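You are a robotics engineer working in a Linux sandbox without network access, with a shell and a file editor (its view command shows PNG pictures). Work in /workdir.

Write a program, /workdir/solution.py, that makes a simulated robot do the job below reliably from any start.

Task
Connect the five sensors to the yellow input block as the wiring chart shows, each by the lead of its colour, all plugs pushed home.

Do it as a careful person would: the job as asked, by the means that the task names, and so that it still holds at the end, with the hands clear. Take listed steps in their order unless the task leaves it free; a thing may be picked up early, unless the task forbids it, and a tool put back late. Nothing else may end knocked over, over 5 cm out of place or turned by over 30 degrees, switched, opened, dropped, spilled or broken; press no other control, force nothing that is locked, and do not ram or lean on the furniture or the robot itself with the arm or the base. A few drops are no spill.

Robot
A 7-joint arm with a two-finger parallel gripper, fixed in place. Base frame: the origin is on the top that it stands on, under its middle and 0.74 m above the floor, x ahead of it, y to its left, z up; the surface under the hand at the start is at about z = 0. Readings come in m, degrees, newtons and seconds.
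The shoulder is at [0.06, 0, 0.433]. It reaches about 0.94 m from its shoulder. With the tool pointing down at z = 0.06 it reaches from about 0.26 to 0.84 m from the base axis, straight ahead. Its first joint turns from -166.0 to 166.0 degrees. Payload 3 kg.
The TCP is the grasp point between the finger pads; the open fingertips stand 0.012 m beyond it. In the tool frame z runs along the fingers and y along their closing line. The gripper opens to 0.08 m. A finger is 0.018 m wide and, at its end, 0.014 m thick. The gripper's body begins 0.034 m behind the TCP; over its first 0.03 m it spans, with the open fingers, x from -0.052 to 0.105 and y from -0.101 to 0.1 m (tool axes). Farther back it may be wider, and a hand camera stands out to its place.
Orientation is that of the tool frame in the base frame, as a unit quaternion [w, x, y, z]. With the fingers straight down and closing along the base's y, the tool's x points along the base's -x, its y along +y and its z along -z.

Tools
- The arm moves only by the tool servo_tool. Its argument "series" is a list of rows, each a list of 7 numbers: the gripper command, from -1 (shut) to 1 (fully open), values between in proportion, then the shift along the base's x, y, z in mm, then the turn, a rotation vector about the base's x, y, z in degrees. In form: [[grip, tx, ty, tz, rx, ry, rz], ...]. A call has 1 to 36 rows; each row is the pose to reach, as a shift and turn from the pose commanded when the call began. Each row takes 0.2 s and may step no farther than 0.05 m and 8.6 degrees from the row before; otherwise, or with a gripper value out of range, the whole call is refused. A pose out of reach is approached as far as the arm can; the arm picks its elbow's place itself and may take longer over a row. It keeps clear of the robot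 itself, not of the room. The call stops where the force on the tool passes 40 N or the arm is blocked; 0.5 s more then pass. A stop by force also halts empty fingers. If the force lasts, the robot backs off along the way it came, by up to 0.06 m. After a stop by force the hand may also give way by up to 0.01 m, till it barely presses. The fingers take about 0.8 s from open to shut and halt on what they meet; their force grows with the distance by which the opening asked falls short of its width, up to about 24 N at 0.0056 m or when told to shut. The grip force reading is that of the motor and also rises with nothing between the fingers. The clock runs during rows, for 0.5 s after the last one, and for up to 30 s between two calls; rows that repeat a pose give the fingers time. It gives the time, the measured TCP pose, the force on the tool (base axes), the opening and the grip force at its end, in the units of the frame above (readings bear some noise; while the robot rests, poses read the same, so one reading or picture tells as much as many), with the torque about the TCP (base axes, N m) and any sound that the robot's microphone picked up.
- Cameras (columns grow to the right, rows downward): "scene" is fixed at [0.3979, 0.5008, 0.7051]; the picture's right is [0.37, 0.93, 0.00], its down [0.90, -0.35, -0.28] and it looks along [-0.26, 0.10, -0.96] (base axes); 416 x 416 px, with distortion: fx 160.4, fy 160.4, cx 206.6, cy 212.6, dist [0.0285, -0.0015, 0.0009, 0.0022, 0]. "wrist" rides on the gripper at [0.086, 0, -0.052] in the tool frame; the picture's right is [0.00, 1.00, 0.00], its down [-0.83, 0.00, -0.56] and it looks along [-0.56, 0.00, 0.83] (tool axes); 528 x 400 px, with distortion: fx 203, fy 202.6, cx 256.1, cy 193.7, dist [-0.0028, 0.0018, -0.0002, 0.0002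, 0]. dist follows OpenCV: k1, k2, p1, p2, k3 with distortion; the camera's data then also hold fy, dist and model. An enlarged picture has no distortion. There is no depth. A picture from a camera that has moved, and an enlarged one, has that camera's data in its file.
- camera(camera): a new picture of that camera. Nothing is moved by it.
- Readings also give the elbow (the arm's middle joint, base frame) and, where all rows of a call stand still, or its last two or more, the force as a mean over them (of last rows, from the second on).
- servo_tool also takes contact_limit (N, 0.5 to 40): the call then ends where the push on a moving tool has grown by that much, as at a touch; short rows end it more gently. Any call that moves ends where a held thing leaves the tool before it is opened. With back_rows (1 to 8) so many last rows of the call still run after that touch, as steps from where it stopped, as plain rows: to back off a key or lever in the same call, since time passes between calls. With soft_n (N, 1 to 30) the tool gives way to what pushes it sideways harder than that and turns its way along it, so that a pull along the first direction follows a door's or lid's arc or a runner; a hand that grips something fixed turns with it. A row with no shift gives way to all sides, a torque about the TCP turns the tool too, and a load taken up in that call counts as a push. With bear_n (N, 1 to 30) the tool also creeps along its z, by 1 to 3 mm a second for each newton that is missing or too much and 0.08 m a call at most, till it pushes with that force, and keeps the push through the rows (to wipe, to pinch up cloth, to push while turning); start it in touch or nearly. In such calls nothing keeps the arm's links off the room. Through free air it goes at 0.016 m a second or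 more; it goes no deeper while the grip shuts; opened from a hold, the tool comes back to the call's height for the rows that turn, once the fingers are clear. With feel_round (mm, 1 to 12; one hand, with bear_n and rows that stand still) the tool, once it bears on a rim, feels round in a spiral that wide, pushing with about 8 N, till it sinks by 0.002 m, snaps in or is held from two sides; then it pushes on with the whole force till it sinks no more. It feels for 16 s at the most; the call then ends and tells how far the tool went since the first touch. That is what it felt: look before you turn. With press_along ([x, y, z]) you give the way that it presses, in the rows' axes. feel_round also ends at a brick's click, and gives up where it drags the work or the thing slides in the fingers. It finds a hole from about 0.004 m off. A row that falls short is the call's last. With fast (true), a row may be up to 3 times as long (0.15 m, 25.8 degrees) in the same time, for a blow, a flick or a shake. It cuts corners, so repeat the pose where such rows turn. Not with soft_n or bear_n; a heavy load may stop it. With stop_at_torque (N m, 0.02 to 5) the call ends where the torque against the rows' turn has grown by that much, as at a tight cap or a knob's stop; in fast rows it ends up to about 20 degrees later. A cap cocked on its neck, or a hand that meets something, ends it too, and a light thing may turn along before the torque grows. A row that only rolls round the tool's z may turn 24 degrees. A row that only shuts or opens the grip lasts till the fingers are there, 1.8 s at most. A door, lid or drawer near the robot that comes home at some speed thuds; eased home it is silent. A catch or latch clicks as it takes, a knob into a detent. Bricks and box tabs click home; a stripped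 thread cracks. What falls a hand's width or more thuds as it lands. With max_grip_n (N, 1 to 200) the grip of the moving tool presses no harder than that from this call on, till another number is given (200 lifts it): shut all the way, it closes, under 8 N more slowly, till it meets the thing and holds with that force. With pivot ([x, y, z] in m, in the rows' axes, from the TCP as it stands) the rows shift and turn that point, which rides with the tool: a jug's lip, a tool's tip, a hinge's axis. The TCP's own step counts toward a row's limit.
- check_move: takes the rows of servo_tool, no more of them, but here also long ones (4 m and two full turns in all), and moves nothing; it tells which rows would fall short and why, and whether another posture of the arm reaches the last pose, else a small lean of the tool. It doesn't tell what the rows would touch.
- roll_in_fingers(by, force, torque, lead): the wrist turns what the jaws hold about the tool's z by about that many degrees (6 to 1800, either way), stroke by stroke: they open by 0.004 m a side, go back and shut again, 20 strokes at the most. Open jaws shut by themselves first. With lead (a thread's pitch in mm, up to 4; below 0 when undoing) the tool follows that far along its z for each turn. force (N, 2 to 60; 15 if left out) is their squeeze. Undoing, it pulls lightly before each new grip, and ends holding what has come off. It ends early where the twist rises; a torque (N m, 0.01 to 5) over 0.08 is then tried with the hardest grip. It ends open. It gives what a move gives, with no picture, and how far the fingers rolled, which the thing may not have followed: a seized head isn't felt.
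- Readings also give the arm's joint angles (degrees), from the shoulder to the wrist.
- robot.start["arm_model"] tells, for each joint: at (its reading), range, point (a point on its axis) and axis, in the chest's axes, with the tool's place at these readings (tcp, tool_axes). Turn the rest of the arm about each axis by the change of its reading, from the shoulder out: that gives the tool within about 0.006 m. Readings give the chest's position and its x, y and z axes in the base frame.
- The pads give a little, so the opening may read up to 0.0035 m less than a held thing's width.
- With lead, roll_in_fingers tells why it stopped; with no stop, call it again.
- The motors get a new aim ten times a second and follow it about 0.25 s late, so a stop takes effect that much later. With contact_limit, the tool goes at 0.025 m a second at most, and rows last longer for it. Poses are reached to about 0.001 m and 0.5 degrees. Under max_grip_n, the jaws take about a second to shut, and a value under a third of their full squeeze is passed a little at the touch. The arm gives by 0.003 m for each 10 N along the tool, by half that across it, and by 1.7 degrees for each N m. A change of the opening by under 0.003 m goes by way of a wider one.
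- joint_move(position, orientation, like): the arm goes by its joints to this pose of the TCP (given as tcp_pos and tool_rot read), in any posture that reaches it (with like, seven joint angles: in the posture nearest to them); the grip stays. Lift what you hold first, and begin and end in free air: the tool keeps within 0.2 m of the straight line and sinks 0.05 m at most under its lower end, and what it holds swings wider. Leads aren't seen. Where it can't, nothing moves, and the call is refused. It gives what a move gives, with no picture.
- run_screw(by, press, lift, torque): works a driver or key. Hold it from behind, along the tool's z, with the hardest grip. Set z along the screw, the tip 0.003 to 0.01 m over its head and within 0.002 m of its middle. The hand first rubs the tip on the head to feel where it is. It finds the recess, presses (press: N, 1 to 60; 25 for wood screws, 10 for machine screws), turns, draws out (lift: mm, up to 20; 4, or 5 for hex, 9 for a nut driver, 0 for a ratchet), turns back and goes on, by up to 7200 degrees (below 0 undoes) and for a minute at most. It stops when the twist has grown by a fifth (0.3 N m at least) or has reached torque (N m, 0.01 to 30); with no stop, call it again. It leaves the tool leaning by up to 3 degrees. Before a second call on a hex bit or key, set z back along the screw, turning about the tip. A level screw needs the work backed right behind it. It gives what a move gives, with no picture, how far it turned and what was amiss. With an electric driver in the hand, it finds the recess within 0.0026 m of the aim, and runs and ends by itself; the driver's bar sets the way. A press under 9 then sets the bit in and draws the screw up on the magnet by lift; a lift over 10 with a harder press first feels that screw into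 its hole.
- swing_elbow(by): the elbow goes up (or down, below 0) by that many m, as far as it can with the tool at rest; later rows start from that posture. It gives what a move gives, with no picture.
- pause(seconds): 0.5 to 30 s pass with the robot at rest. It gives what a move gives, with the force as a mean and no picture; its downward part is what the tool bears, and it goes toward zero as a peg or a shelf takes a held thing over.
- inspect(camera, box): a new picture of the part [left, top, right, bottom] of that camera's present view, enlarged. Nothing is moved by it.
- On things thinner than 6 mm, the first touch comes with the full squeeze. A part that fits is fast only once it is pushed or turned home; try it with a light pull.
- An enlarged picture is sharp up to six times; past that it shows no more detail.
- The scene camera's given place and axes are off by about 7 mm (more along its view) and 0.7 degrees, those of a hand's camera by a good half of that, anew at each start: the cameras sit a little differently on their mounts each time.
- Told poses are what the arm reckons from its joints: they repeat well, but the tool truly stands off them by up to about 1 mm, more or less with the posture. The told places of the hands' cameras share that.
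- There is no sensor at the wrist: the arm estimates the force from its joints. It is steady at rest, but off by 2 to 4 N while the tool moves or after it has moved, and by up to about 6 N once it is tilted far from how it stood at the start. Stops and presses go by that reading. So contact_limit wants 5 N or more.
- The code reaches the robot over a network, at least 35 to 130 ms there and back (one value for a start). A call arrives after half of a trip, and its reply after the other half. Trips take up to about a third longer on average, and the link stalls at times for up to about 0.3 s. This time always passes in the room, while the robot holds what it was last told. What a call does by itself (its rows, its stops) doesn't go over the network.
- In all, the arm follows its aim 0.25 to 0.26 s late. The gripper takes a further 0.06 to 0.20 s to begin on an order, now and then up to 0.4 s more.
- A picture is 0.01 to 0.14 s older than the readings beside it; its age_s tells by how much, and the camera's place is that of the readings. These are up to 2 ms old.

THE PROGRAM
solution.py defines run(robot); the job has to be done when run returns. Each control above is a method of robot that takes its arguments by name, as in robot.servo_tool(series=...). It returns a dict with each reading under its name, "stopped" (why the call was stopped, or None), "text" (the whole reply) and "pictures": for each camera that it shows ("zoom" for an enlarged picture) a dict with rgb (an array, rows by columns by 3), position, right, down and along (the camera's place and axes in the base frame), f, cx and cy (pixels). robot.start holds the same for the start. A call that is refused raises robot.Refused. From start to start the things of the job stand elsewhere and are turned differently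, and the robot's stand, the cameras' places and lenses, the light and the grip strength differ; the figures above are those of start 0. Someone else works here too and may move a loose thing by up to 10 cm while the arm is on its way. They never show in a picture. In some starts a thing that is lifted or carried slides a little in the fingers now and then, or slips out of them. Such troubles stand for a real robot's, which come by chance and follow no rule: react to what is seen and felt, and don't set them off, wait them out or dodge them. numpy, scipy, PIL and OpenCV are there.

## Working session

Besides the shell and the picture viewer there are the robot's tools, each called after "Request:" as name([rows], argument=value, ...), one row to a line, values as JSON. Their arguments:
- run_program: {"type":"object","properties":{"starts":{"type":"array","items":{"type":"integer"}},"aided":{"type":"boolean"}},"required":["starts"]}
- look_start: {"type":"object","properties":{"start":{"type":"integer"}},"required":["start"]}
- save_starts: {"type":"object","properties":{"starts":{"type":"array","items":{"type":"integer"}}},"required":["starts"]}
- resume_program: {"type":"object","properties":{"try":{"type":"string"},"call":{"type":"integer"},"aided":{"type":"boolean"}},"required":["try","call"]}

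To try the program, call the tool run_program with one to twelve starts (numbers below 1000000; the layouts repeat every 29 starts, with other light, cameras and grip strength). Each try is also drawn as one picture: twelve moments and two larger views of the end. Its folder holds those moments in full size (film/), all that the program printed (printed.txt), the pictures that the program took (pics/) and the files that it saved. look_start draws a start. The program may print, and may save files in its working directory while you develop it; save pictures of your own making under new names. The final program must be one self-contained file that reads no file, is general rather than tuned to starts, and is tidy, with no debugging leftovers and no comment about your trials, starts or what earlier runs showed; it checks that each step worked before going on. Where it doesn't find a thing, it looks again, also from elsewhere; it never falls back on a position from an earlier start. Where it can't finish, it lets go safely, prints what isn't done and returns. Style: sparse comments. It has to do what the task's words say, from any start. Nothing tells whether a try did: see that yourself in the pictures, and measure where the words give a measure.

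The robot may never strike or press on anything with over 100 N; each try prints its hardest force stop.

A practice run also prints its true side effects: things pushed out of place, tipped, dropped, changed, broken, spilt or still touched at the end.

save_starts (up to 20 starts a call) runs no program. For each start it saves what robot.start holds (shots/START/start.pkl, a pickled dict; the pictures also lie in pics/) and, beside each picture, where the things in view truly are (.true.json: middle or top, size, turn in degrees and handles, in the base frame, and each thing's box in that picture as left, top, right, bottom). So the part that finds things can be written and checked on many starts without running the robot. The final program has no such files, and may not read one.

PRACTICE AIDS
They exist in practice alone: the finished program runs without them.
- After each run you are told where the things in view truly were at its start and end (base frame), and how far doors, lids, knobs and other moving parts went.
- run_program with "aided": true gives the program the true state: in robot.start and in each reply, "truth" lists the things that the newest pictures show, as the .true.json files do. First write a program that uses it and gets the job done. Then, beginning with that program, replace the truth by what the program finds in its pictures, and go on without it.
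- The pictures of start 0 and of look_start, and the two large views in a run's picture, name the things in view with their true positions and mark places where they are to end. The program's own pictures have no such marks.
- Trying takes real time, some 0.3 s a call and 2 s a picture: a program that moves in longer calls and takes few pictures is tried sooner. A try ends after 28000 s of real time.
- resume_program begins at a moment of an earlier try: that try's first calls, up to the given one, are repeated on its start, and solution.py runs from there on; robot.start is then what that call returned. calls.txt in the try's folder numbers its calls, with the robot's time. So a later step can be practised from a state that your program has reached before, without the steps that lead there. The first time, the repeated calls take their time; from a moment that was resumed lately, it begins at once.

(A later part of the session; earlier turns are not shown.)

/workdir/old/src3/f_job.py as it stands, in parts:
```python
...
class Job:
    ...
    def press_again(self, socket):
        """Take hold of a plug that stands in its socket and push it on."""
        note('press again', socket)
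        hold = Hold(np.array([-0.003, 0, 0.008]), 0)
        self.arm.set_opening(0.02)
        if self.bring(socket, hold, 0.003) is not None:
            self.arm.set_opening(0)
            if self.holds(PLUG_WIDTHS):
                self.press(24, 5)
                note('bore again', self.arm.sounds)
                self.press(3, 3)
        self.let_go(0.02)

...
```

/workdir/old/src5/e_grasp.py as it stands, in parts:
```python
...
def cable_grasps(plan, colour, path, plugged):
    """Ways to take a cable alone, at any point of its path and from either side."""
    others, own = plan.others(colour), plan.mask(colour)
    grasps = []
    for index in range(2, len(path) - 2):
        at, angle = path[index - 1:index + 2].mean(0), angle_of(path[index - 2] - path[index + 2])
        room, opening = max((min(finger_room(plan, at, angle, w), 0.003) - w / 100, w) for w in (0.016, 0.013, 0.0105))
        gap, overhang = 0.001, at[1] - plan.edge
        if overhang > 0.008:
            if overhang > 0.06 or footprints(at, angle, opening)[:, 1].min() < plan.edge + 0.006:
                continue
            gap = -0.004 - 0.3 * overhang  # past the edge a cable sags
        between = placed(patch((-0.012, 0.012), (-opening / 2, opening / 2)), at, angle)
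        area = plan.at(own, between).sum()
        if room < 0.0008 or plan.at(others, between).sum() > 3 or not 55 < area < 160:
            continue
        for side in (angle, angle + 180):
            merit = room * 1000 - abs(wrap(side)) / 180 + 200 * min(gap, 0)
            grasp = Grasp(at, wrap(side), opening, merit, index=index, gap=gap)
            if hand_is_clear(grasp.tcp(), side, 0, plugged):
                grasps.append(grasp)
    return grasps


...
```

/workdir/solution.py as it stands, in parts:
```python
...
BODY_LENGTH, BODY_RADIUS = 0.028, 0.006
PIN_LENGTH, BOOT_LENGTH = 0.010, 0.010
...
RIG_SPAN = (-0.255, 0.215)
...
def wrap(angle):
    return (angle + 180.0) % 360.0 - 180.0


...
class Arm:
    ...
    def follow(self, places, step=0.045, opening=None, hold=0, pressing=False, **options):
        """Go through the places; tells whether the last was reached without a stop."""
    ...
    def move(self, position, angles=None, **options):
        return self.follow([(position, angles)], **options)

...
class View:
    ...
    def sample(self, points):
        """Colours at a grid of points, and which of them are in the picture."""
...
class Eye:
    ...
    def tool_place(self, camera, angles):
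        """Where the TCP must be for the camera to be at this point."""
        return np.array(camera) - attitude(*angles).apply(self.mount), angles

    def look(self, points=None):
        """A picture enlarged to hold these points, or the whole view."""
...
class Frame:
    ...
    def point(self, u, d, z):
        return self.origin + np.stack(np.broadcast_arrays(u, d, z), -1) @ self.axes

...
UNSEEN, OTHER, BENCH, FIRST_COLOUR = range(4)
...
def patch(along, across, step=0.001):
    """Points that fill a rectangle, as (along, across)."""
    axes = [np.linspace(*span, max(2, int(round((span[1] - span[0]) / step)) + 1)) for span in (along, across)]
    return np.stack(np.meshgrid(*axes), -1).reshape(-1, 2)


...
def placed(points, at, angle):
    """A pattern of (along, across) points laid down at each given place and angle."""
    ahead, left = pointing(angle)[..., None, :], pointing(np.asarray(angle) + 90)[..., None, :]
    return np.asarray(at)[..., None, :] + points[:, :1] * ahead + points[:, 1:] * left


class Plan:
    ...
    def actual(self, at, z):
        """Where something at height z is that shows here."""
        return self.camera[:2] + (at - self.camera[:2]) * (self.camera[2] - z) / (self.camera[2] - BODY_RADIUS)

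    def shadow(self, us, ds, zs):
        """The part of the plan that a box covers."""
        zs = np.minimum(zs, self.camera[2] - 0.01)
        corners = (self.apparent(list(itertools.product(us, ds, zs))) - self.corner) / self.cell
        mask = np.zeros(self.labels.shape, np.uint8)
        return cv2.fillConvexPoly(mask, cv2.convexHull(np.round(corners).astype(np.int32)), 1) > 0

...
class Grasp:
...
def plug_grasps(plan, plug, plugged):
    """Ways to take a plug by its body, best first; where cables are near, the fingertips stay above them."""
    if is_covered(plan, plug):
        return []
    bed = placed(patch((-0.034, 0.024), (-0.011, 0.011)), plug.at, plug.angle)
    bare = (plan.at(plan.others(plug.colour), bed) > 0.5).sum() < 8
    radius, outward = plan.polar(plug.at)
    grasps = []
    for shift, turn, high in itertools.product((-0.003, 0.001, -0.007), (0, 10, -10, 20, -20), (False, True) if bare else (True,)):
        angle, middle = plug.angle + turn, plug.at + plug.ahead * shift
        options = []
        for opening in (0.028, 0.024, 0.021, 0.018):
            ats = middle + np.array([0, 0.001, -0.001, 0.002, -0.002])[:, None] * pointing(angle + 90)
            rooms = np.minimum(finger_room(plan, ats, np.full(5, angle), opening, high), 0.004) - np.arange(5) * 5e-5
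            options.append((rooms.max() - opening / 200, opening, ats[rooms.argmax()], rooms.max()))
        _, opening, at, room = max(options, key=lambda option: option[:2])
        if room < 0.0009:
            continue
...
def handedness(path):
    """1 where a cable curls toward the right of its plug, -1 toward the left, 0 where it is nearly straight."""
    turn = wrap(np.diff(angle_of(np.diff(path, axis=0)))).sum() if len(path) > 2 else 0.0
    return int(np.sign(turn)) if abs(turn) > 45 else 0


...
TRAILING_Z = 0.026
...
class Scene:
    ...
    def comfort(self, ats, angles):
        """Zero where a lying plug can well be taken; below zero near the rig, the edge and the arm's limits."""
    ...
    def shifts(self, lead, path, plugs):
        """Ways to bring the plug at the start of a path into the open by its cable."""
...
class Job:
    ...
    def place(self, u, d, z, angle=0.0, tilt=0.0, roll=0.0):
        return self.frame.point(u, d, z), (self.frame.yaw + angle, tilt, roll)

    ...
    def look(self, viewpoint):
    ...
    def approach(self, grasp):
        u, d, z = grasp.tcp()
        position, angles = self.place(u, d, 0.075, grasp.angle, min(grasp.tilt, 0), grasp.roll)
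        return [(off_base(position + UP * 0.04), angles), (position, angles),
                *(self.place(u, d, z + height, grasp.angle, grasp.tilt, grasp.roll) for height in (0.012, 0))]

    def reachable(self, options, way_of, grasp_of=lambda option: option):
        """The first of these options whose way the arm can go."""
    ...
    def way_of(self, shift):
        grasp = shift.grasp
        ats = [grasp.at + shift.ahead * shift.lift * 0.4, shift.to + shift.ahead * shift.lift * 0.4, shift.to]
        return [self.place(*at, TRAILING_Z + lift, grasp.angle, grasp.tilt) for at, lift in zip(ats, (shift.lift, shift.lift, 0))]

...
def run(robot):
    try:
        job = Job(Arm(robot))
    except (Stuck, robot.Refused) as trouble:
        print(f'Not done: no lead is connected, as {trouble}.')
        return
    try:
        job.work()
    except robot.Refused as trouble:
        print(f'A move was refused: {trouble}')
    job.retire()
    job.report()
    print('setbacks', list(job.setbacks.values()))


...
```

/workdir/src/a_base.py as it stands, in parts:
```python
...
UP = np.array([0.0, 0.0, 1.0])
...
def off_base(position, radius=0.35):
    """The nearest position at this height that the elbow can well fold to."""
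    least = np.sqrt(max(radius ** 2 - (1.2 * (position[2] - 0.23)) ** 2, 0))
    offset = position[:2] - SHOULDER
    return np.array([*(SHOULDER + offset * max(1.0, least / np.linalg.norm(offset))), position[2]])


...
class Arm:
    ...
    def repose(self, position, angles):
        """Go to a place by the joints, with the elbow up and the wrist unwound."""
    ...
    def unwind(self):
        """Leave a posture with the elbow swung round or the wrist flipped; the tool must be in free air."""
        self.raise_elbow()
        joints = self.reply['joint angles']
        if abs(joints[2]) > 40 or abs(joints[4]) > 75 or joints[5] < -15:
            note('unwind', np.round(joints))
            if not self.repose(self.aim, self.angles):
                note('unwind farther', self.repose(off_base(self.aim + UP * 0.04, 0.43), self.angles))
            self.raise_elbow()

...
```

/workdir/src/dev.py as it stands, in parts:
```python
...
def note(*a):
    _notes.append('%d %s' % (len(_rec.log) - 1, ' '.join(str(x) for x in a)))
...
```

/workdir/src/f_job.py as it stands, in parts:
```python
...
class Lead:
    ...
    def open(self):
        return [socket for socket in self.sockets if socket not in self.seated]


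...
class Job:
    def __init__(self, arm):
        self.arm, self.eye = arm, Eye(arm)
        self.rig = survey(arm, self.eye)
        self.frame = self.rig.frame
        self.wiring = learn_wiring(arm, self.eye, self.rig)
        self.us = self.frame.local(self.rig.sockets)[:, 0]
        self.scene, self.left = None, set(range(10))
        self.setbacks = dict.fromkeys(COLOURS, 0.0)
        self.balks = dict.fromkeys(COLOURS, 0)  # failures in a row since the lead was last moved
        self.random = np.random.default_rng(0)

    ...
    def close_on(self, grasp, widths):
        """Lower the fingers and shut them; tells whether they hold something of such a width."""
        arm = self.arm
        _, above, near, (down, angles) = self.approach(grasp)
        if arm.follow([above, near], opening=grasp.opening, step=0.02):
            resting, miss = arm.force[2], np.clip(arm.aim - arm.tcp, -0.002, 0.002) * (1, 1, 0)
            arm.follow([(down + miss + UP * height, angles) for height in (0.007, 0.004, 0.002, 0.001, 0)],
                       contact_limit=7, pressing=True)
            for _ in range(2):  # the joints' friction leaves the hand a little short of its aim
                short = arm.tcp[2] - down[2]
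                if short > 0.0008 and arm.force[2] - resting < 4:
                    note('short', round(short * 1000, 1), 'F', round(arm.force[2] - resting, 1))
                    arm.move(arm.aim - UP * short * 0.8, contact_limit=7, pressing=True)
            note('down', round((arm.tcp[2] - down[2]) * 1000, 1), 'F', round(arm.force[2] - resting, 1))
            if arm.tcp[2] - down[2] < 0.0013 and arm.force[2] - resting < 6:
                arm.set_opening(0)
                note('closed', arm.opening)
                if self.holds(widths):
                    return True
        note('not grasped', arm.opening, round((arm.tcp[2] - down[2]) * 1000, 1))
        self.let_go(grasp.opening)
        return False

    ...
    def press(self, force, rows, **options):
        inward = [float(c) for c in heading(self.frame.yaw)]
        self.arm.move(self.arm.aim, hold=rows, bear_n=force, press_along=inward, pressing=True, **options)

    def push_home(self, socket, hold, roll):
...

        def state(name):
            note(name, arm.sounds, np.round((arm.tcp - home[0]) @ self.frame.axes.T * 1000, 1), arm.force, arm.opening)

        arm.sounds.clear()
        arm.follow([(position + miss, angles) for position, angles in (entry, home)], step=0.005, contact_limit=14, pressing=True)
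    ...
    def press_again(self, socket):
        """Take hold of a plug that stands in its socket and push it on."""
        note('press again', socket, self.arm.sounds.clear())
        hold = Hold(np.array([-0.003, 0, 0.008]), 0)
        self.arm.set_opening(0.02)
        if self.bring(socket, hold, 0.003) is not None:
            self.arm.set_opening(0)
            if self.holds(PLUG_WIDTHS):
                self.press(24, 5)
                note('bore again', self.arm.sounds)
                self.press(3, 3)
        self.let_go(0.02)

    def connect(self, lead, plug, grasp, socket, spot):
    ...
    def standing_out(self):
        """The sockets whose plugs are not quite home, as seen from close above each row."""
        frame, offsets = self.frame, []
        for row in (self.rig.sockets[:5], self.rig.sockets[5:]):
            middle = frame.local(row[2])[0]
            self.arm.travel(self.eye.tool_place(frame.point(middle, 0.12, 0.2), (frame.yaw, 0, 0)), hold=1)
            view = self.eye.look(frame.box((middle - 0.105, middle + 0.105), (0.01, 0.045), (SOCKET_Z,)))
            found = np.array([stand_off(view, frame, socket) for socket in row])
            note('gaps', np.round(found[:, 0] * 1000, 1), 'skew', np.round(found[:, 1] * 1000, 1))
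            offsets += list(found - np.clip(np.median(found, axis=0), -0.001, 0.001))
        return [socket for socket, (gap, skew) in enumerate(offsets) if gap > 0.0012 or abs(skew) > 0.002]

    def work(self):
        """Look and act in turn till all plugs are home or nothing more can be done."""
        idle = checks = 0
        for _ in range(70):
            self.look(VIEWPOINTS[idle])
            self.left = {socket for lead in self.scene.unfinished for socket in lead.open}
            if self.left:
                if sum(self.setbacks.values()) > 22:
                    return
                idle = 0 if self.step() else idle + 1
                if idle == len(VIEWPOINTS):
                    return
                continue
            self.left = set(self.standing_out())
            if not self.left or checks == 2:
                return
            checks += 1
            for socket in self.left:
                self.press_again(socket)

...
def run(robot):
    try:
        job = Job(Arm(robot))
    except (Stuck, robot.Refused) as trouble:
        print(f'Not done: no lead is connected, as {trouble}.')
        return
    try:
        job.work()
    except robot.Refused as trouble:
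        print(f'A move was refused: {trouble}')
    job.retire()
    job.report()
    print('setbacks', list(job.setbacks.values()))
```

```bash
cd /workdir && python3 - <<'E'
p='src/f_job.py'; s=open(p).read()
def rep(old,new):
    global s
    assert s.count(old)==1,(old,s.count(old)); s=s.replace(old,new)
rep("if short > 0.0008 and arm.force[2] - resting < 4:","if short > 0.0008 and arm.force[2] - resting < 4 and not arm.reply['stopped']:")
rep("""        self.scene, self.left = None, set(range(10))
""","""        self.scene, self.left, self.pressed = None, set(range(10)), set()
""")
rep("""        note('press again', socket, self.arm.sounds.clear())
""","""        note('press again', socket)
""")
rep("""                note('bore again', self.arm.sounds)
                self.press(3, 3)
""","""                note('bore again', self.arm.sounds)
                self.press(3, 3)
                self.pressed.add(socket)
""")
rep("""        return [socket for socket, (gap, skew) in enumerate(offsets) if gap > 0.0012 or abs(skew) > 0.002]
""","""        # Seen from above, a plug that droops seems to stand out; one that has been pressed on is allowed that.
        return {socket for socket, (gap, skew) in enumerate(offsets)
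                if max(gap / 0.0012, abs(skew) / 0.002) > 1 + (socket in self.pressed)}
""")
rep("self.left = set(self.standing_out())","self.left = self.standing_out()")
rep("""        def state(name):
            note(name, arm.sounds, np.round((arm.tcp - home[0]) @ self.frame.axes.T * 1000, 1), arm.force, arm.opening)

""","")
for n in ('pushed','felt','bore'):
    rep("state('%s')"%n,"note('%s', arm.sounds, np.round((arm.tcp - home[0]) @ self.frame.axes.T * 1000, 1), arm.force, arm.opening)"%n)
rep("    print('setbacks', list(job.setbacks.values()))\n","    note('setbacks', list(job.setbacks.values()))\n")
open(p,'w').write(s)
p='src/a_base.py'; s=open(p).read()
rep("""                note('unwind farther', self.repose(off_base(self.aim + UP * 0.04, 0.43), self.angles))
""","""                note('unwind farther')
                self.repose(off_base(self.aim + UP * 0.04, 0.43), self.angles)
""")
open(p,'w').write(s)
E
cat build.sh; cat src/d_leads.py; python3 -c "import pyflakes" ; python3 -c "import vulture"
```

```text
#!/bin/bash
cd /workdir
cat src/[a-h]_*.py ${1:-} src/dev.py > solution.py
UNSEEN, OTHER, BENCH, FIRST_COLOUR = range(4)


def classify(rgb, seen):
    """Label each pixel of a white-balanced picture, judging light and dark by the bench nearby."""
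    green = (is_green(rgb) & seen).astype(np.float32)
    if green.sum() < 200:
        return np.where(seen, OTHER, UNSEEN), rgb
    usual = np.median(rgb[green > 0], axis=0)
    green *= np.abs(np.log(rgb[..., 1] / usual[1] + 1e-3)) < 0.6
    size = rgb.shape[1::-1]
    small = cv2.resize(np.dstack([rgb * green[..., None], green]), (size[0] // 4, size[1] // 4), interpolation=cv2.INTER_AREA)
    small = cv2.resize(cv2.GaussianBlur(small, (0, 0), 5), size)
    bench = (small[..., :3] + 0.02 * usual) / (small[..., 3:] + 0.02)
    ratio = rgb / bench
    level = ratio.mean(-1)
    labels = np.full(seen.shape, OTHER)
    labels[(np.ptp(ratio, axis=-1) < 0.02 + 0.14 * level) & (level > 0.36) & (level < 1.22)] = BENCH
    for colour in HUES:
        labels[has_hue(rgb, colour, 0.38) & (ratio.max(-1) > 1.0)] = FIRST_COLOUR + COLOURS.index(colour)
    labels[(to_hsv(rgb)[1] < 0.14) & (ratio[..., 0] > 1.45) & (level > 1.27)] = FIRST_COLOUR + COLOURS.index('white')
    return np.where(seen, labels, UNSEEN), ratio


@dataclass
class Plug:
    colour: str
    at: np.ndarray  # (u, d) of the body's middle
    angle: float  # where the pin points: 0 is at the rig, 90 to the left
    score: float = 0.0
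    path: np.ndarray = None  # the cable, from the boot on

    @property
    def ahead(self):
        return pointing(self.angle)

    @property
    def tail(self):
        return self.at - self.ahead * (BODY_LENGTH / 2 + BOOT_LENGTH)


def pointing(angle):
    return -np.stack([np.sin(np.radians(angle)), np.cos(np.radians(angle))], -1)


def angle_of(direction):
    return np.degrees(np.arctan2(-direction[..., 0], -direction[..., 1]))


def patch(along, across, step=0.001):
    """Points that fill a rectangle, as (along, across)."""
    axes = [np.linspace(*span, max(2, int(round((span[1] - span[0]) / step)) + 1)) for span in (along, across)]
    return np.stack(np.meshgrid(*axes), -1).reshape(-1, 2)


def both_sides(points):
    return np.vstack([points, points * [1, -1]])


def placed(points, at, angle):
    """A pattern of (along, across) points laid down at each given place and angle."""
    ahead, left = pointing(angle)[..., None, :], pointing(np.asarray(angle) + 90)[..., None, :]
    return np.asarray(at)[..., None, :] + points[:, :1] * ahead + points[:, 1:] * left


class Plan:
    """The bench seen from one camera position, flattened into (u, d) at the height of a lying plug."""

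    def __init__(self, views, frame, gain, us, ds, cell=0.001):
        self.frame, self.cell, self.corner = frame, cell, np.array([us[0], ds[0]])
        self.camera = frame.local(views[0].position)
        u, d = np.meshgrid(np.arange(*us, cell), np.arange(*ds, cell))
        self.points = np.dstack([u, d])
        self.labels = np.full(u.shape, UNSEEN)
        self.ratio = np.zeros(u.shape + (3,), np.float32)
        depth = np.zeros(u.shape)
        for view in views:
            rgb, seen = view.sample(frame.point(u, d, BODY_RADIUS))
            labels, ratio = classify(cv2.GaussianBlur(rgb * gain, (0, 0), 0.5), seen)
            inside = ndimage.distance_transform_cdt(np.pad(seen, 1))[1:-1, 1:-1]
            better = inside > depth
            self.labels[better], self.ratio[better], depth[better] = labels[better], ratio[better], inside[better]
        self.raw = self.labels.copy()
        self.labels[self.shadow(RIG_SPAN, (-0.06, 0.009), (0, 0.006)) | self.shadow(RIG_SPAN, (-0.2, 0.002), (0, 0.078))] = OTHER
        share = (self.labels == BENCH).sum(1) / np.maximum((self.labels != UNSEEN).sum(1), 1)
        self.edge = d[np.flatnonzero(np.append(True, share[1:] > 0.15))[-1], 0]
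        leads = ndimage.binary_dilation(self.labels >= FIRST_COLOUR)
        things = ndimage.binary_opening((self.labels != BENCH) & (d < self.edge - 0.003), np.ones((2, 2)))
        self.taken = leads | things | (self.labels == UNSEEN)
        disk = cv2.getStructuringElement(cv2.MORPH_ELLIPSE, (int(0.009 / cell) | 1,) * 2)
        thick = ndimage.binary_dilation(ndimage.binary_opening(self.taken, disk), iterations=int(0.002 / cell))
        plain = self.taken & (self.distances(self.labels >= FIRST_COLOUR) > 0.0015)
        self.solid = self.taken & thick | ndimage.binary_opening(plain, np.ones((int(round(0.003 / cell)),) * 2))
        self.avoid(np.zeros(u.shape, bool))

    def avoid(self, mask):
        """Count this as solid, and measure the room to anything and to all but lying cables."""
        self.taken, self.solid = self.taken | mask, self.solid | mask
        self.room, self.high_room = self.distances(self.taken), self.distances(self.solid)

    def polar(self, ats):
        """The distance from the shoulder's axis, and the angle that points away from it."""
        x, y = (self.frame.point(*ats.T, 0)[..., :2] - SHOULDER).T
        return np.hypot(x, y), np.degrees(np.arctan2(y, x)) - self.frame.yaw

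    def distances(self, mask):
        return (ndimage.distance_transform_edt(~mask) * self.cell).astype(np.float32)

    def stroke(self, points, width):
        """The part of the plan that a line of this width covers."""
        line = np.round((np.asarray(points) - self.corner) / self.cell).astype(np.int32)
        return cv2.polylines(np.zeros(self.labels.shape, np.uint8), [line], False, 1, int(width / self.cell)) > 0

    def showing(self, colours):
        shown = np.isin(self.labels, [FIRST_COLOUR + COLOURS.index(colour) for colour in colours])
        return ndimage.binary_opening(shown, np.ones((2, 2)))

    def overhead(self, colours):
        """What the cables of these colours may hang over, whatever their height."""
        parts = ndimage.label(self.showing(colours), np.ones((3, 3)))[0]
        shown = np.argwhere((parts > 0) & (np.bincount(parts.ravel())[parts] > 70))
        mask = np.zeros(self.labels.shape, bool)
        for z in (0.006, 0.016, 0.026, 0.036):
            cells = np.round((self.actual(shown[:, ::-1] * self.cell + self.corner, z) - self.corner) / self.cell).astype(int)
            mask[cells[:, 1], cells[:, 0]] = True
        return ndimage.binary_closing(mask, iterations=2)

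    def apparent(self, points):
        """Where (u, d, z) points show in the plan."""
        points = np.asarray(points, float)
        return self.camera[:2] + (points[..., :2] - self.camera[:2]) * ((self.camera[2] - BODY_RADIUS) / (self.camera[2] - points[..., 2:]))

    def actual(self, at, z):
        """Where something at height z is that shows here."""
        return self.camera[:2] + (at - self.camera[:2]) * (self.camera[2] - z) / (self.camera[2] - BODY_RADIUS)

    def shadow(self, us, ds, zs):
        """The part of the plan that a box covers."""
        zs = np.minimum(zs, self.camera[2] - 0.01)
        corners = (self.apparent(list(itertools.product(us, ds, zs))) - self.corner) / self.cell
        mask = np.zeros(self.labels.shape, np.uint8)
        return cv2.fillConvexPoly(mask, cv2.convexHull(np.round(corners).astype(np.int32)), 1) > 0

    def at(self, image, points, outside=0.0):
        index = np.moveaxis((np.asarray(points) - self.corner) / self.cell, -1, 0)[::-1]
        return ndimage.map_coordinates(image, index, output=np.float32, order=1, cval=outside)

    def mask(self, colour):
        return self.labels == FIRST_COLOUR + COLOURS.index(colour)

    def others(self, colour):
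        """The other leads, without the false tints at this one's rim."""
        others = (self.labels >= FIRST_COLOUR) & ~self.mask(colour)
        return ndimage.binary_opening(others, np.ones((int(round(0.002 / self.cell)),) * 2))

    def seated(self, u, colour):
        """From 0 to 1: how well a plug of this colour shows in the socket at u."""
        own = self.smooth(self.raw == FIRST_COLOUR + COLOURS.index(colour))
        dark = self.smooth((self.ratio.max(-1) < 0.68) & (self.raw != BENCH))
        shifts = patch((u - 0.005, u + 0.005), (-0.003, 0.008))[:, None]

        def share(image, points):
            return self.at(image, self.apparent(np.insert(shifts + points, 2, SOCKET_Z + 0.002, axis=-1))).mean(-1)

        body = share(own, patch((-0.003, 0.003), (0.008, 0.025), 0.003))
        boot = share(dark, patch((-0.001, 0.001), (0.031, 0.035), 0.002))
        cable = share(own, patch((-0.0005, 0.0005), (0.041, 0.044), 0.002))
        return (np.minimum(body, boot) * (0.6 + 0.4 * cable)).max()

    def smooth(self, mask, sigma=0.0007):
        return cv2.GaussianBlur(mask.astype(np.float32), (0, 0), sigma / self.cell)

    def plugs(self, colour, count, hidden=None):
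        """The best matches for a lying plug: a coloured body with a dark boot at one end."""
        own = self.mask(colour) if hidden is None else self.mask(colour) & ~hidden
        others = ndimage.binary_dilation(self.others(colour), iterations=int(0.0015 / self.cell)) & ~own
        body, dark = self.smooth(own + 0.55 * others), self.smooth((self.ratio.max(-1) < 0.68) + 0.4 * others)
        solid = self.smooth(own)
        terms = [(body, patch((-0.013, 0.013), (-0.005, 0.005), 0.002), 0.7),
                 (solid, patch((-0.013, 0.013), (-0.005, 0.005), 0.002), 0.3),
                 (dark, patch((-0.021, -0.016), (-0.001, 0.001), 0.002), 0.5),
                 (solid, both_sides(patch((-0.012, 0.012), (0.0075, 0.0085), 0.003)), -0.35),
                 (solid, patch((0.0165, 0.018), (-0.005, 0.005), 0.002), -0.25),
                 (solid, patch((-0.019, -0.016), (-0.004, 0.004), 0.002), -0.25),
                 (body, patch((-0.031, -0.026), (-0.0005, 0.0005), 0.002), 0.2)]

        def score(at, angle):
            return sum(weight * self.at(image, placed(points, at, angle)).mean(-1) for image, points, weight in terms)

        thick = ndimage.distance_transform_edt(ndimage.binary_closing(own, iterations=2)) * self.cell > 0.0038
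        stride = int(round(0.002 / self.cell))
        seeds = np.argwhere(thick[::stride, ::stride])[:1500, ::-1] * stride * self.cell + self.corner
        found = []
        if len(seeds):
            angles = np.arange(-180.0, 180.0, 12.0)
            scores = np.stack([score(seeds, np.full(len(seeds), angle)) for angle in angles], 1)
            while len(found) < count and scores.max() > 0.95:
                seed, turn = np.unravel_index(scores.argmax(), scores.shape)
                first = np.array([*seeds[seed] * 1000, angles[turn] / 4])
                fit = minimize(lambda x: -score(x[:2] / 1000, x[2] * 4), first, method='Nelder-Mead',
                               options={'initial_simplex': np.vstack([first, first + 1.5 * np.eye(3)]), 'xatol': 0.05})
                plug = Plug(colour, fit.x[:2] / 1000, wrap(fit.x[2] * 4), -fit.fun)
                offsets = seeds - plug.at
                scores[(np.abs(offsets @ plug.ahead) < 0.022) & (np.abs(offsets @ pointing(plug.angle + 90)) < 0.008)] = 0
                scores[seed] = 0
                if plug.score > 1.15:
                    found.append(plug)
        return found

    def trace(self, colour, start, angle, goal=None):
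        """Follow a cable from a point and direction, under whatever crosses it, in steps of STEP."""
        own = self.mask(colour)
        cover = ndimage.binary_dilation(self.others(colour), iterations=2) | (self.labels == UNSEEN)
        reward = 2.4 * np.minimum(self.smooth(own, 0.0013), 0.85) - 1.0
        reward = np.where(cover & ~own, np.maximum(reward, -0.1), reward)
        turns = np.array([-24, -14, -7, -2.5, 0, 2.5, 7, 14, 24.0])
        paths, angles, totals = np.array([[start]]), np.array([angle], float), np.zeros(1)
        best, best_total = paths[0], 0.0
        for step in range(int((1.02 if goal is None else 1.2) * CABLE_LENGTH / STEP)):
            new_angles = (angles[:, None] + turns).ravel()
            parents = np.repeat(np.arange(len(angles)), len(turns))
            ends = paths[parents, -1] + STEP * pointing(new_angles)
            gained = (self.at(reward, ends, -0.3) + self.at(reward, (ends + paths[parents, -1]) / 2, -0.3)) / 2
            new_totals = totals[parents] + gained - np.tile((turns / 26) ** 2, len(angles))
            order = np.argsort(-new_totals)
            cells = np.round(np.column_stack([ends / 0.002, new_angles / 12])[order]).astype(int)
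            keep = order[np.sort(np.unique(cells, axis=0, return_index=True)[1])[:120]]
            paths = np.concatenate([paths[parents[keep]], ends[keep, None]], 1)
            angles, totals = new_angles[keep], new_totals[keep]
            final = totals.copy()
            if goal is not None and step * STEP > 0.75 * CABLE_LENGTH:
                final += 15 * (np.linalg.norm(paths[:, -1] - goal, axis=1) < 0.005)
            if final.max() > best_total:
                best, best_total = paths[final.argmax()], final.max()
        return best

    def trace_anywhere(self, colour):
        """Follow a cable both ways from its part that is farthest from the rig."""
        own = ndimage.binary_opening(self.mask(colour) & ~self.solid & (self.points[..., 1] > 0.02), np.ones((2, 2)))
        parts, count = ndimage.label(own)
        sizes = ndimage.sum(own, parts, range(1, count + 1))
        if not count or sizes.max() < 60:
            return None
        points = np.argwhere(parts == sizes.argmax() + 1)[:, ::-1] * self.cell + self.corner
        near = points[np.linalg.norm(points - points[points[:, 1].argmax()], axis=1) < 0.008]
        angle = angle_of(np.linalg.svd(near - near.mean(0), full_matrices=False)[2][0])
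        path = np.vstack([self.trace(colour, near.mean(0), angle)[:0:-1], self.trace(colour, near.mean(0), angle + 180)])
        excess = max(len(path) - int(CABLE_LENGTH / STEP), 0) // 2  # where it ran on over the plugs
        return path[excess:len(path) - excess]

Traceback (most recent call last):
  File "<string>", line 1, in <module>
    import pyflakes
ModuleNotFoundError: No module named 'pyflakes'
Traceback (most recent call last):
  File "<string>", line 1, in <module>
    import vulture
ModuleNotFoundError: No module named 'vulture'
```

```bash
cd /workdir && cat > final.sh <<'E'
#!/bin/bash
cd /workdir
cat src/[a-h]_*.py | grep -v -E '^\s*note\(' | python3 -c "import sys; print(sys.stdin.read().rstrip())" > solution.py
python3 -m py_compile solution.py
E
chmod +x final.sh; ./final.sh; grep -n "note" solution.py; wc solution.py; awk 'length>130{print FILENAME":"FNR": "length}' solution.py; cat > tmp/unused.py <<'E'
import ast,collections,re
src=open('solution.py').read(); t=ast.parse(src)
loads=collections.Counter(); 
for n in ast.walk(t):
    if isinstance(n,ast.Name) and isinstance(n.ctx,ast.Load): loads[n.id]+=1
    if isinstance(n,ast.Attribute) and isinstance(n.ctx,ast.Load): loads[n.attr]+=1
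for n in ast.walk(t):
    if isinstance(n,(ast.FunctionDef,ast.ClassDef)) and not loads[n.name] and n.name not in('run','__init__'): print('def',n.name)
    if isinstance(n,ast.Attribute) and isinstance(n.ctx,ast.Store) and not loads[n.attr]: print('attr',n.attr,n.lineno)
    if isinstance(n,ast.alias) and not loads[(n.asname or n.name)]: print('import',n.name)
    if isinstance(n,ast.FunctionDef):
        l={m.id for m in ast.walk(n) if isinstance(m,ast.Name) and isinstance(m.ctx,ast.Load)}
        for m in ast.walk(n):
            if isinstance(m,ast.Name) and isinstance(m.ctx,ast.Store) and m.id not in l and m.id!='_': print('local',n.name,m.id,m.lineno)
        for a in n.args.args:
            if a.arg not in l and a.arg!='self': print('arg',n.name,a.arg)
for n in t.body:
    if isinstance(n,ast.Assign):
        for m in ast.walk(n):
            if isinstance(m,ast.Name) and isinstance(m.ctx,ast.Store) and not loads[m.id]: print('global',m.id)
E
python3 tmp/unused.py; grep -n "#" solution.py | cut -c1-190
```

```text
 1582  9339 79883 solution.py
solution.py:497: 131
solution.py:718: 140
solution.py:892: 133
solution.py:906: 131
solution.py:1137: 131
solution.py:1214: 138
14:# Sizes of the parts, in m.
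318:    # The sockets face the open bench; the chart stands behind.
407:    sockets: np.ndarray  # the five sensors' from the left, then the five inputs'
408:    fronts: list  # a square-on view of each row
431:    # row, the camera's offset along it, distance and height, the hand's turn and tilt
615:    at: np.ndarray  # (u, d) of the body's middle
616:    angle: float  # where the pin points: 0 is at the rig, 90 to the left
618:    path: np.ndarray = None  # the cable, from the boot on
835:        excess = max(len(path) - int(CABLE_LENGTH / STEP), 0) // 2  # where it ran on over the plugs
841:NEAR_BASE = 0.245  # from the shoulder's axis; nearer, the hand has to lean away from the robot
848:    at: np.ndarray  # (u, d) between the pads
854:    shift: float = 0.0  # on a plug: how far ahead of the body's middle
855:    index: int = 0  # on a cable: which point of its path
856:    gap: float = 0.001  # of the fingertips over the bench
941:            gap = -0.004 - 0.3 * overhang  # past the edge a cable sags
991:    # The body's front edge, the boot's two ends: their places on the plug, and what changes there.
1018:HANGING_Z = 0.47  # of the TCP, for a lead held by one plug to hang clear of the bench
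1021:PLUG_WIDTHS, CABLE_WIDTHS = (0.0092, 0.0122), (0.0008, 0.0048)  # as the gripper reads them
1028:    sockets: tuple  # the sensor's and the input's
1040:    middle: np.ndarray  # of the held plug's body, in the tool's frame
1041:    level: float  # the tool's tilt at which the plug lies level
1054:    lift: float = 0.0  # high enough to carry the plug; zero to trail it over the bench
1055:    ahead: np.ndarray = None  # toward that plug
1139:                merit -= (self.sag(lead) / 0.1) ** 3  # the loop ends up twisted
1205:            cramped = plan.polar(lead.path)[0].max() < NEAR_BASE + 0.01  # hard to draw out once a loop hangs over it
1227:        self.balks = dict.fromkeys(COLOURS, 0)  # failures in a row since the lead was last moved
1278:        if to_lift and arm.flipped:  # near the base the wrist may turn over, and then the hand cannot rise far
1299:            for _ in range(2):  # the joints' friction leaves the hand a little short of its aim
1395:        if hook is not None:  # pull along the bench and inward, so that the hooked lead cannot topple over its edge
1526:        # Seen from above, a plug that droops seems to stand out; one that has been pressed on is allowed that.
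```

```bash
cd /workdir && awk 'length>124{print FNR": "$0}' solution.py
```

```text
484:     shape = cv2.resize(np.clip(ink[top:bottom, left:right], 0, 1), (20 if last_only else 80, 20), interpolation=cv2.INTER_AREA)
497:         grey = rig.fronts[is_input].sample(socket + along[..., None] * rig.frame.axes[0] + up[..., None] * UP)[0][..., :2].mean(-1)
576:                 arm.move(*eye.tool_place(frame.point(middle + 0.03, 0.25 - 0.015 * attempt, 0.14), (frame.yaw, 28, 0)), hold=1)
599:     small = cv2.resize(np.dstack([rgb * green[..., None], green]), (size[0] // 4, size[1] // 4), interpolation=cv2.INTER_AREA)
671:         self.labels[self.shadow(RIG_SPAN, (-0.06, 0.009), (0, 0.006)) | self.shadow(RIG_SPAN, (-0.2, 0.002), (0, 0.078))] = OTHER
711:             cells = np.round((self.actual(shown[:, ::-1] * self.cell + self.corner, z) - self.corner) / self.cell).astype(int)
718:         return self.camera[:2] + (points[..., :2] - self.camera[:2]) * ((self.camera[2] - BODY_RADIUS) / (self.camera[2] - points[..., 2:]))
892:     top = placed(np.vstack([patch((-0.012, 0.012), (-0.003, 0.003)), patch((-0.022, -0.013), (-0.001, 0.001))]), plug.at, plug.angle)
906:     for shift, turn, high in itertools.product((-0.003, 0.001, -0.007), (0, 10, -10, 20, -20), (False, True) if bare else (True,)):
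948:             grasp = Grasp(at, wrap(side), opening, room * 1000 - abs(wrap(side)) / 180 + 200 * min(gap, 0), index=index, gap=gap)
1137:             merit += self.comfort(ats, np.full(len(ats), -90.0 * way)) - np.abs(reach - 0.275) * 35 - np.abs(ats[:, 1] - 0.19) * 12
1169:                         merit -= 6 * (np.sin(np.radians(sides)) * handedness(path) > 0.1) + 60 * np.maximum(distances - 0.09, 0)
1196:         return [shift for path, plugs in ways if len(path) > 5 for shift in self.shifts(lead, path, plugs) if shift.merit > -30]
1214:                 found.append((max(merit, rank + 2.1) if balks[lead.colour] < 2 else rank + merit / 100, lead, plug, grasps, socket, spot))
1283:         view = self.eye.look(self.frame.point(*placed(patch((-0.05, 0.035), (-0.055, 0.055), 0.1), grasp.at, grasp.angle).T, 0))
1320:         return [self.place(*at, TRAILING_Z + lift, grasp.angle, grasp.tilt) for at, lift in zip(ats, (shift.lift, shift.lift, 0))]
1343:         shift = self.reachable(shifts, lambda shift: self.approach(shift.grasp) + self.way_of(shift), lambda shift: shift.grasp)
1381:         droop = np.sin(np.radians(hold.level - hold.tilt)) * (BODY_LENGTH / 2 + PIN_LENGTH) * np.clip(gap / PIN_LENGTH, 0, 1)
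1440:         arm.follow([(position + miss, angles) for position, angles in (entry, home)], step=0.005, contact_limit=14, pressing=True)
```

```bash
cd /workdir && python3 - <<'E'
import glob
files={p:open(p).read() for p in glob.glob('src/[a-h]_*.py')}
def rep(old,new):
    hits=[p for p,s in files.items() if old in s]
    assert len(hits)==1 and files[hits[0]].count(old)==1,(old,hits)
    files[hits[0]]=files[hits[0]].replace(old,new)
rep("""    shape = cv2.resize(np.clip(ink[top:bottom, left:right], 0, 1), (20 if last_only else 80, 20), interpolation=cv2.INTER_AREA)
""","""    size = (20 if last_only else 80, 20)
    shape = cv2.resize(np.clip(ink[top:bottom, left:right], 0, 1), size, interpolation=cv2.INTER_AREA)
""")
rep("""        grey = rig.fronts[is_input].sample(socket + along[..., None] * rig.frame.axes[0] + up[..., None] * UP)[0][..., :2].mean(-1)
""","""        points = socket + along[..., None] * rig.frame.axes[0] + up[..., None] * UP
        grey = rig.fronts[is_input].sample(points)[0][..., :2].mean(-1)
""")
rep("""                arm.move(*eye.tool_place(frame.point(middle + 0.03, 0.25 - 0.015 * attempt, 0.14), (frame.yaw, 28, 0)), hold=1)
""","""                camera = frame.point(middle + 0.03, 0.25 - 0.015 * attempt, 0.14)
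                arm.move(*eye.tool_place(camera, (frame.yaw, 28, 0)), hold=1)
""")
rep("""    small = cv2.resize(np.dstack([rgb * green[..., None], green]), (size[0] // 4, size[1] // 4), interpolation=cv2.INTER_AREA)
""","""    weighted = np.dstack([rgb * green[..., None], green])
    small = cv2.resize(weighted, (size[0] // 4, size[1] // 4), interpolation=cv2.INTER_AREA)
""")
rep("""        self.labels[self.shadow(RIG_SPAN, (-0.06, 0.009), (0, 0.006)) | self.shadow(RIG_SPAN, (-0.2, 0.002), (0, 0.078))] = OTHER
""","""        self.labels[self.shadow(RIG_SPAN, (-0.06, 0.009), (0, 0.006))] = OTHER
        self.labels[self.shadow(RIG_SPAN, (-0.2, 0.002), (0, 0.078))] = OTHER
""")
rep("""            cells = np.round((self.actual(shown[:, ::-1] * self.cell + self.corner, z) - self.corner) / self.cell).astype(int)
""","""            below = self.actual(shown[:, ::-1] * self.cell + self.corner, z)
            cells = np.round((below - self.corner) / self.cell).astype(int)
""")
rep("""        return self.camera[:2] + (points[..., :2] - self.camera[:2]) * ((self.camera[2] - BODY_RADIUS) / (self.camera[2] - points[..., 2:]))
""","""        scale = (self.camera[2] - BODY_RADIUS) / (self.camera[2] - points[..., 2:])
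        return self.camera[:2] + (points[..., :2] - self.camera[:2]) * scale
""")
rep("""    top = placed(np.vstack([patch((-0.012, 0.012), (-0.003, 0.003)), patch((-0.022, -0.013), (-0.001, 0.001))]), plug.at, plug.angle)
""","""    body, boot = patch((-0.012, 0.012), (-0.003, 0.003)), patch((-0.022, -0.013), (-0.001, 0.001))
    top = placed(np.vstack([body, boot]), plug.at, plug.angle)
""")
rep("""    grasps = []
    for shift, turn, high in itertools.product((-0.003, 0.001, -0.007), (0, 10, -10, 20, -20), (False, True) if bare else (True,)):
""","""    grasps, heights = [], (False, True) if bare else (True,)
    for shift, turn, high in itertools.product((-0.003, 0.001, -0.007), (0, 10, -10, 20, -20), heights):
""")
rep("""            grasp = Grasp(at, wrap(side), opening, room * 1000 - abs(wrap(side)) / 180 + 200 * min(gap, 0), index=index, gap=gap)
""","""            merit = room * 1000 - abs(wrap(side)) / 180 + 200 * min(gap, 0)
            grasp = Grasp(at, wrap(side), opening, merit, index=index, gap=gap)
""")
rep("""            merit += self.comfort(ats, np.full(len(ats), -90.0 * way)) - np.abs(reach - 0.275) * 35 - np.abs(ats[:, 1] - 0.19) * 12
""","""            merit += self.comfort(ats, np.full(len(ats), -90.0 * way))
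            merit -= np.abs(reach - 0.275) * 35 + np.abs(ats[:, 1] - 0.19) * 12
""")
rep("""                        merit -= 6 * (np.sin(np.radians(sides)) * handedness(path) > 0.1) + 60 * np.maximum(distances - 0.09, 0)
""","""                        merit -= 6 * (np.sin(np.radians(sides)) * handedness(path) > 0.1)
                        merit -= 60 * np.maximum(distances - 0.09, 0)
""")
rep("""        return [shift for path, plugs in ways if len(path) > 5 for shift in self.shifts(lead, path, plugs) if shift.merit > -30]
""","""        return [shift for path, plugs in ways if len(path) > 5
                for shift in self.shifts(lead, path, plugs) if shift.merit > -30]
""")
rep("""                found.append((max(merit, rank + 2.1) if balks[lead.colour] < 2 else rank + merit / 100, lead, plug, grasps, socket, spot))
""","""                merit = max(merit, rank + 2.1) if balks[lead.colour] < 2 else rank + merit / 100
                found.append((merit, lead, plug, grasps, socket, spot))
""")
rep("""        view = self.eye.look(self.frame.point(*placed(patch((-0.05, 0.035), (-0.055, 0.055), 0.1), grasp.at, grasp.angle).T, 0))
""","""        corners = placed(patch((-0.05, 0.035), (-0.055, 0.055), 0.1), grasp.at, grasp.angle)
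        view = self.eye.look(self.frame.point(*corners.T, 0))
""")
rep("""        return [self.place(*at, TRAILING_Z + lift, grasp.angle, grasp.tilt) for at, lift in zip(ats, (shift.lift, shift.lift, 0))]
""","""        lifts = (shift.lift, shift.lift, 0)
        return [self.place(*at, TRAILING_Z + lift, grasp.angle, grasp.tilt) for at, lift in zip(ats, lifts)]
""")
rep("""        shift = self.reachable(shifts, lambda shift: self.approach(shift.grasp) + self.way_of(shift), lambda shift: shift.grasp)
""","""        shift = self.reachable(shifts, lambda shift: self.approach(shift.grasp) + self.way_of(shift),
                               lambda shift: shift.grasp)
""")
rep("""        droop = np.sin(np.radians(hold.level - hold.tilt)) * (BODY_LENGTH / 2 + PIN_LENGTH) * np.clip(gap / PIN_LENGTH, 0, 1)
""","""        droop = np.sin(np.radians(hold.level - hold.tilt)) * (BODY_LENGTH / 2 + PIN_LENGTH)
        droop *= np.clip(gap / PIN_LENGTH, 0, 1)
""")
rep("""        arm.follow([(position + miss, angles) for position, angles in (entry, home)], step=0.005, contact_limit=14, pressing=True)
""","""        arm.follow([(position + miss, angles) for position, angles in (entry, home)],
                   step=0.005, contact_limit=14, pressing=True)
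""")
rep("""    except robot.Refused as trouble:
        print(f'A move was refused: {trouble}')
""","""    except (robot.Refused, ValueError, IndexError) as trouble:
        print(f'The work was broken off: {trouble}')
""")
for p,s in files.items(): open(p,'w').write(s)
E
./final.sh; python3 tmp/unused.py; awk 'length>124{print FNR": "$0}' solution.py; cp -r src old/src9; md5sum solution.py
```

```text
268113af7b87697b89bf37a4aedf355a  solution.py
```

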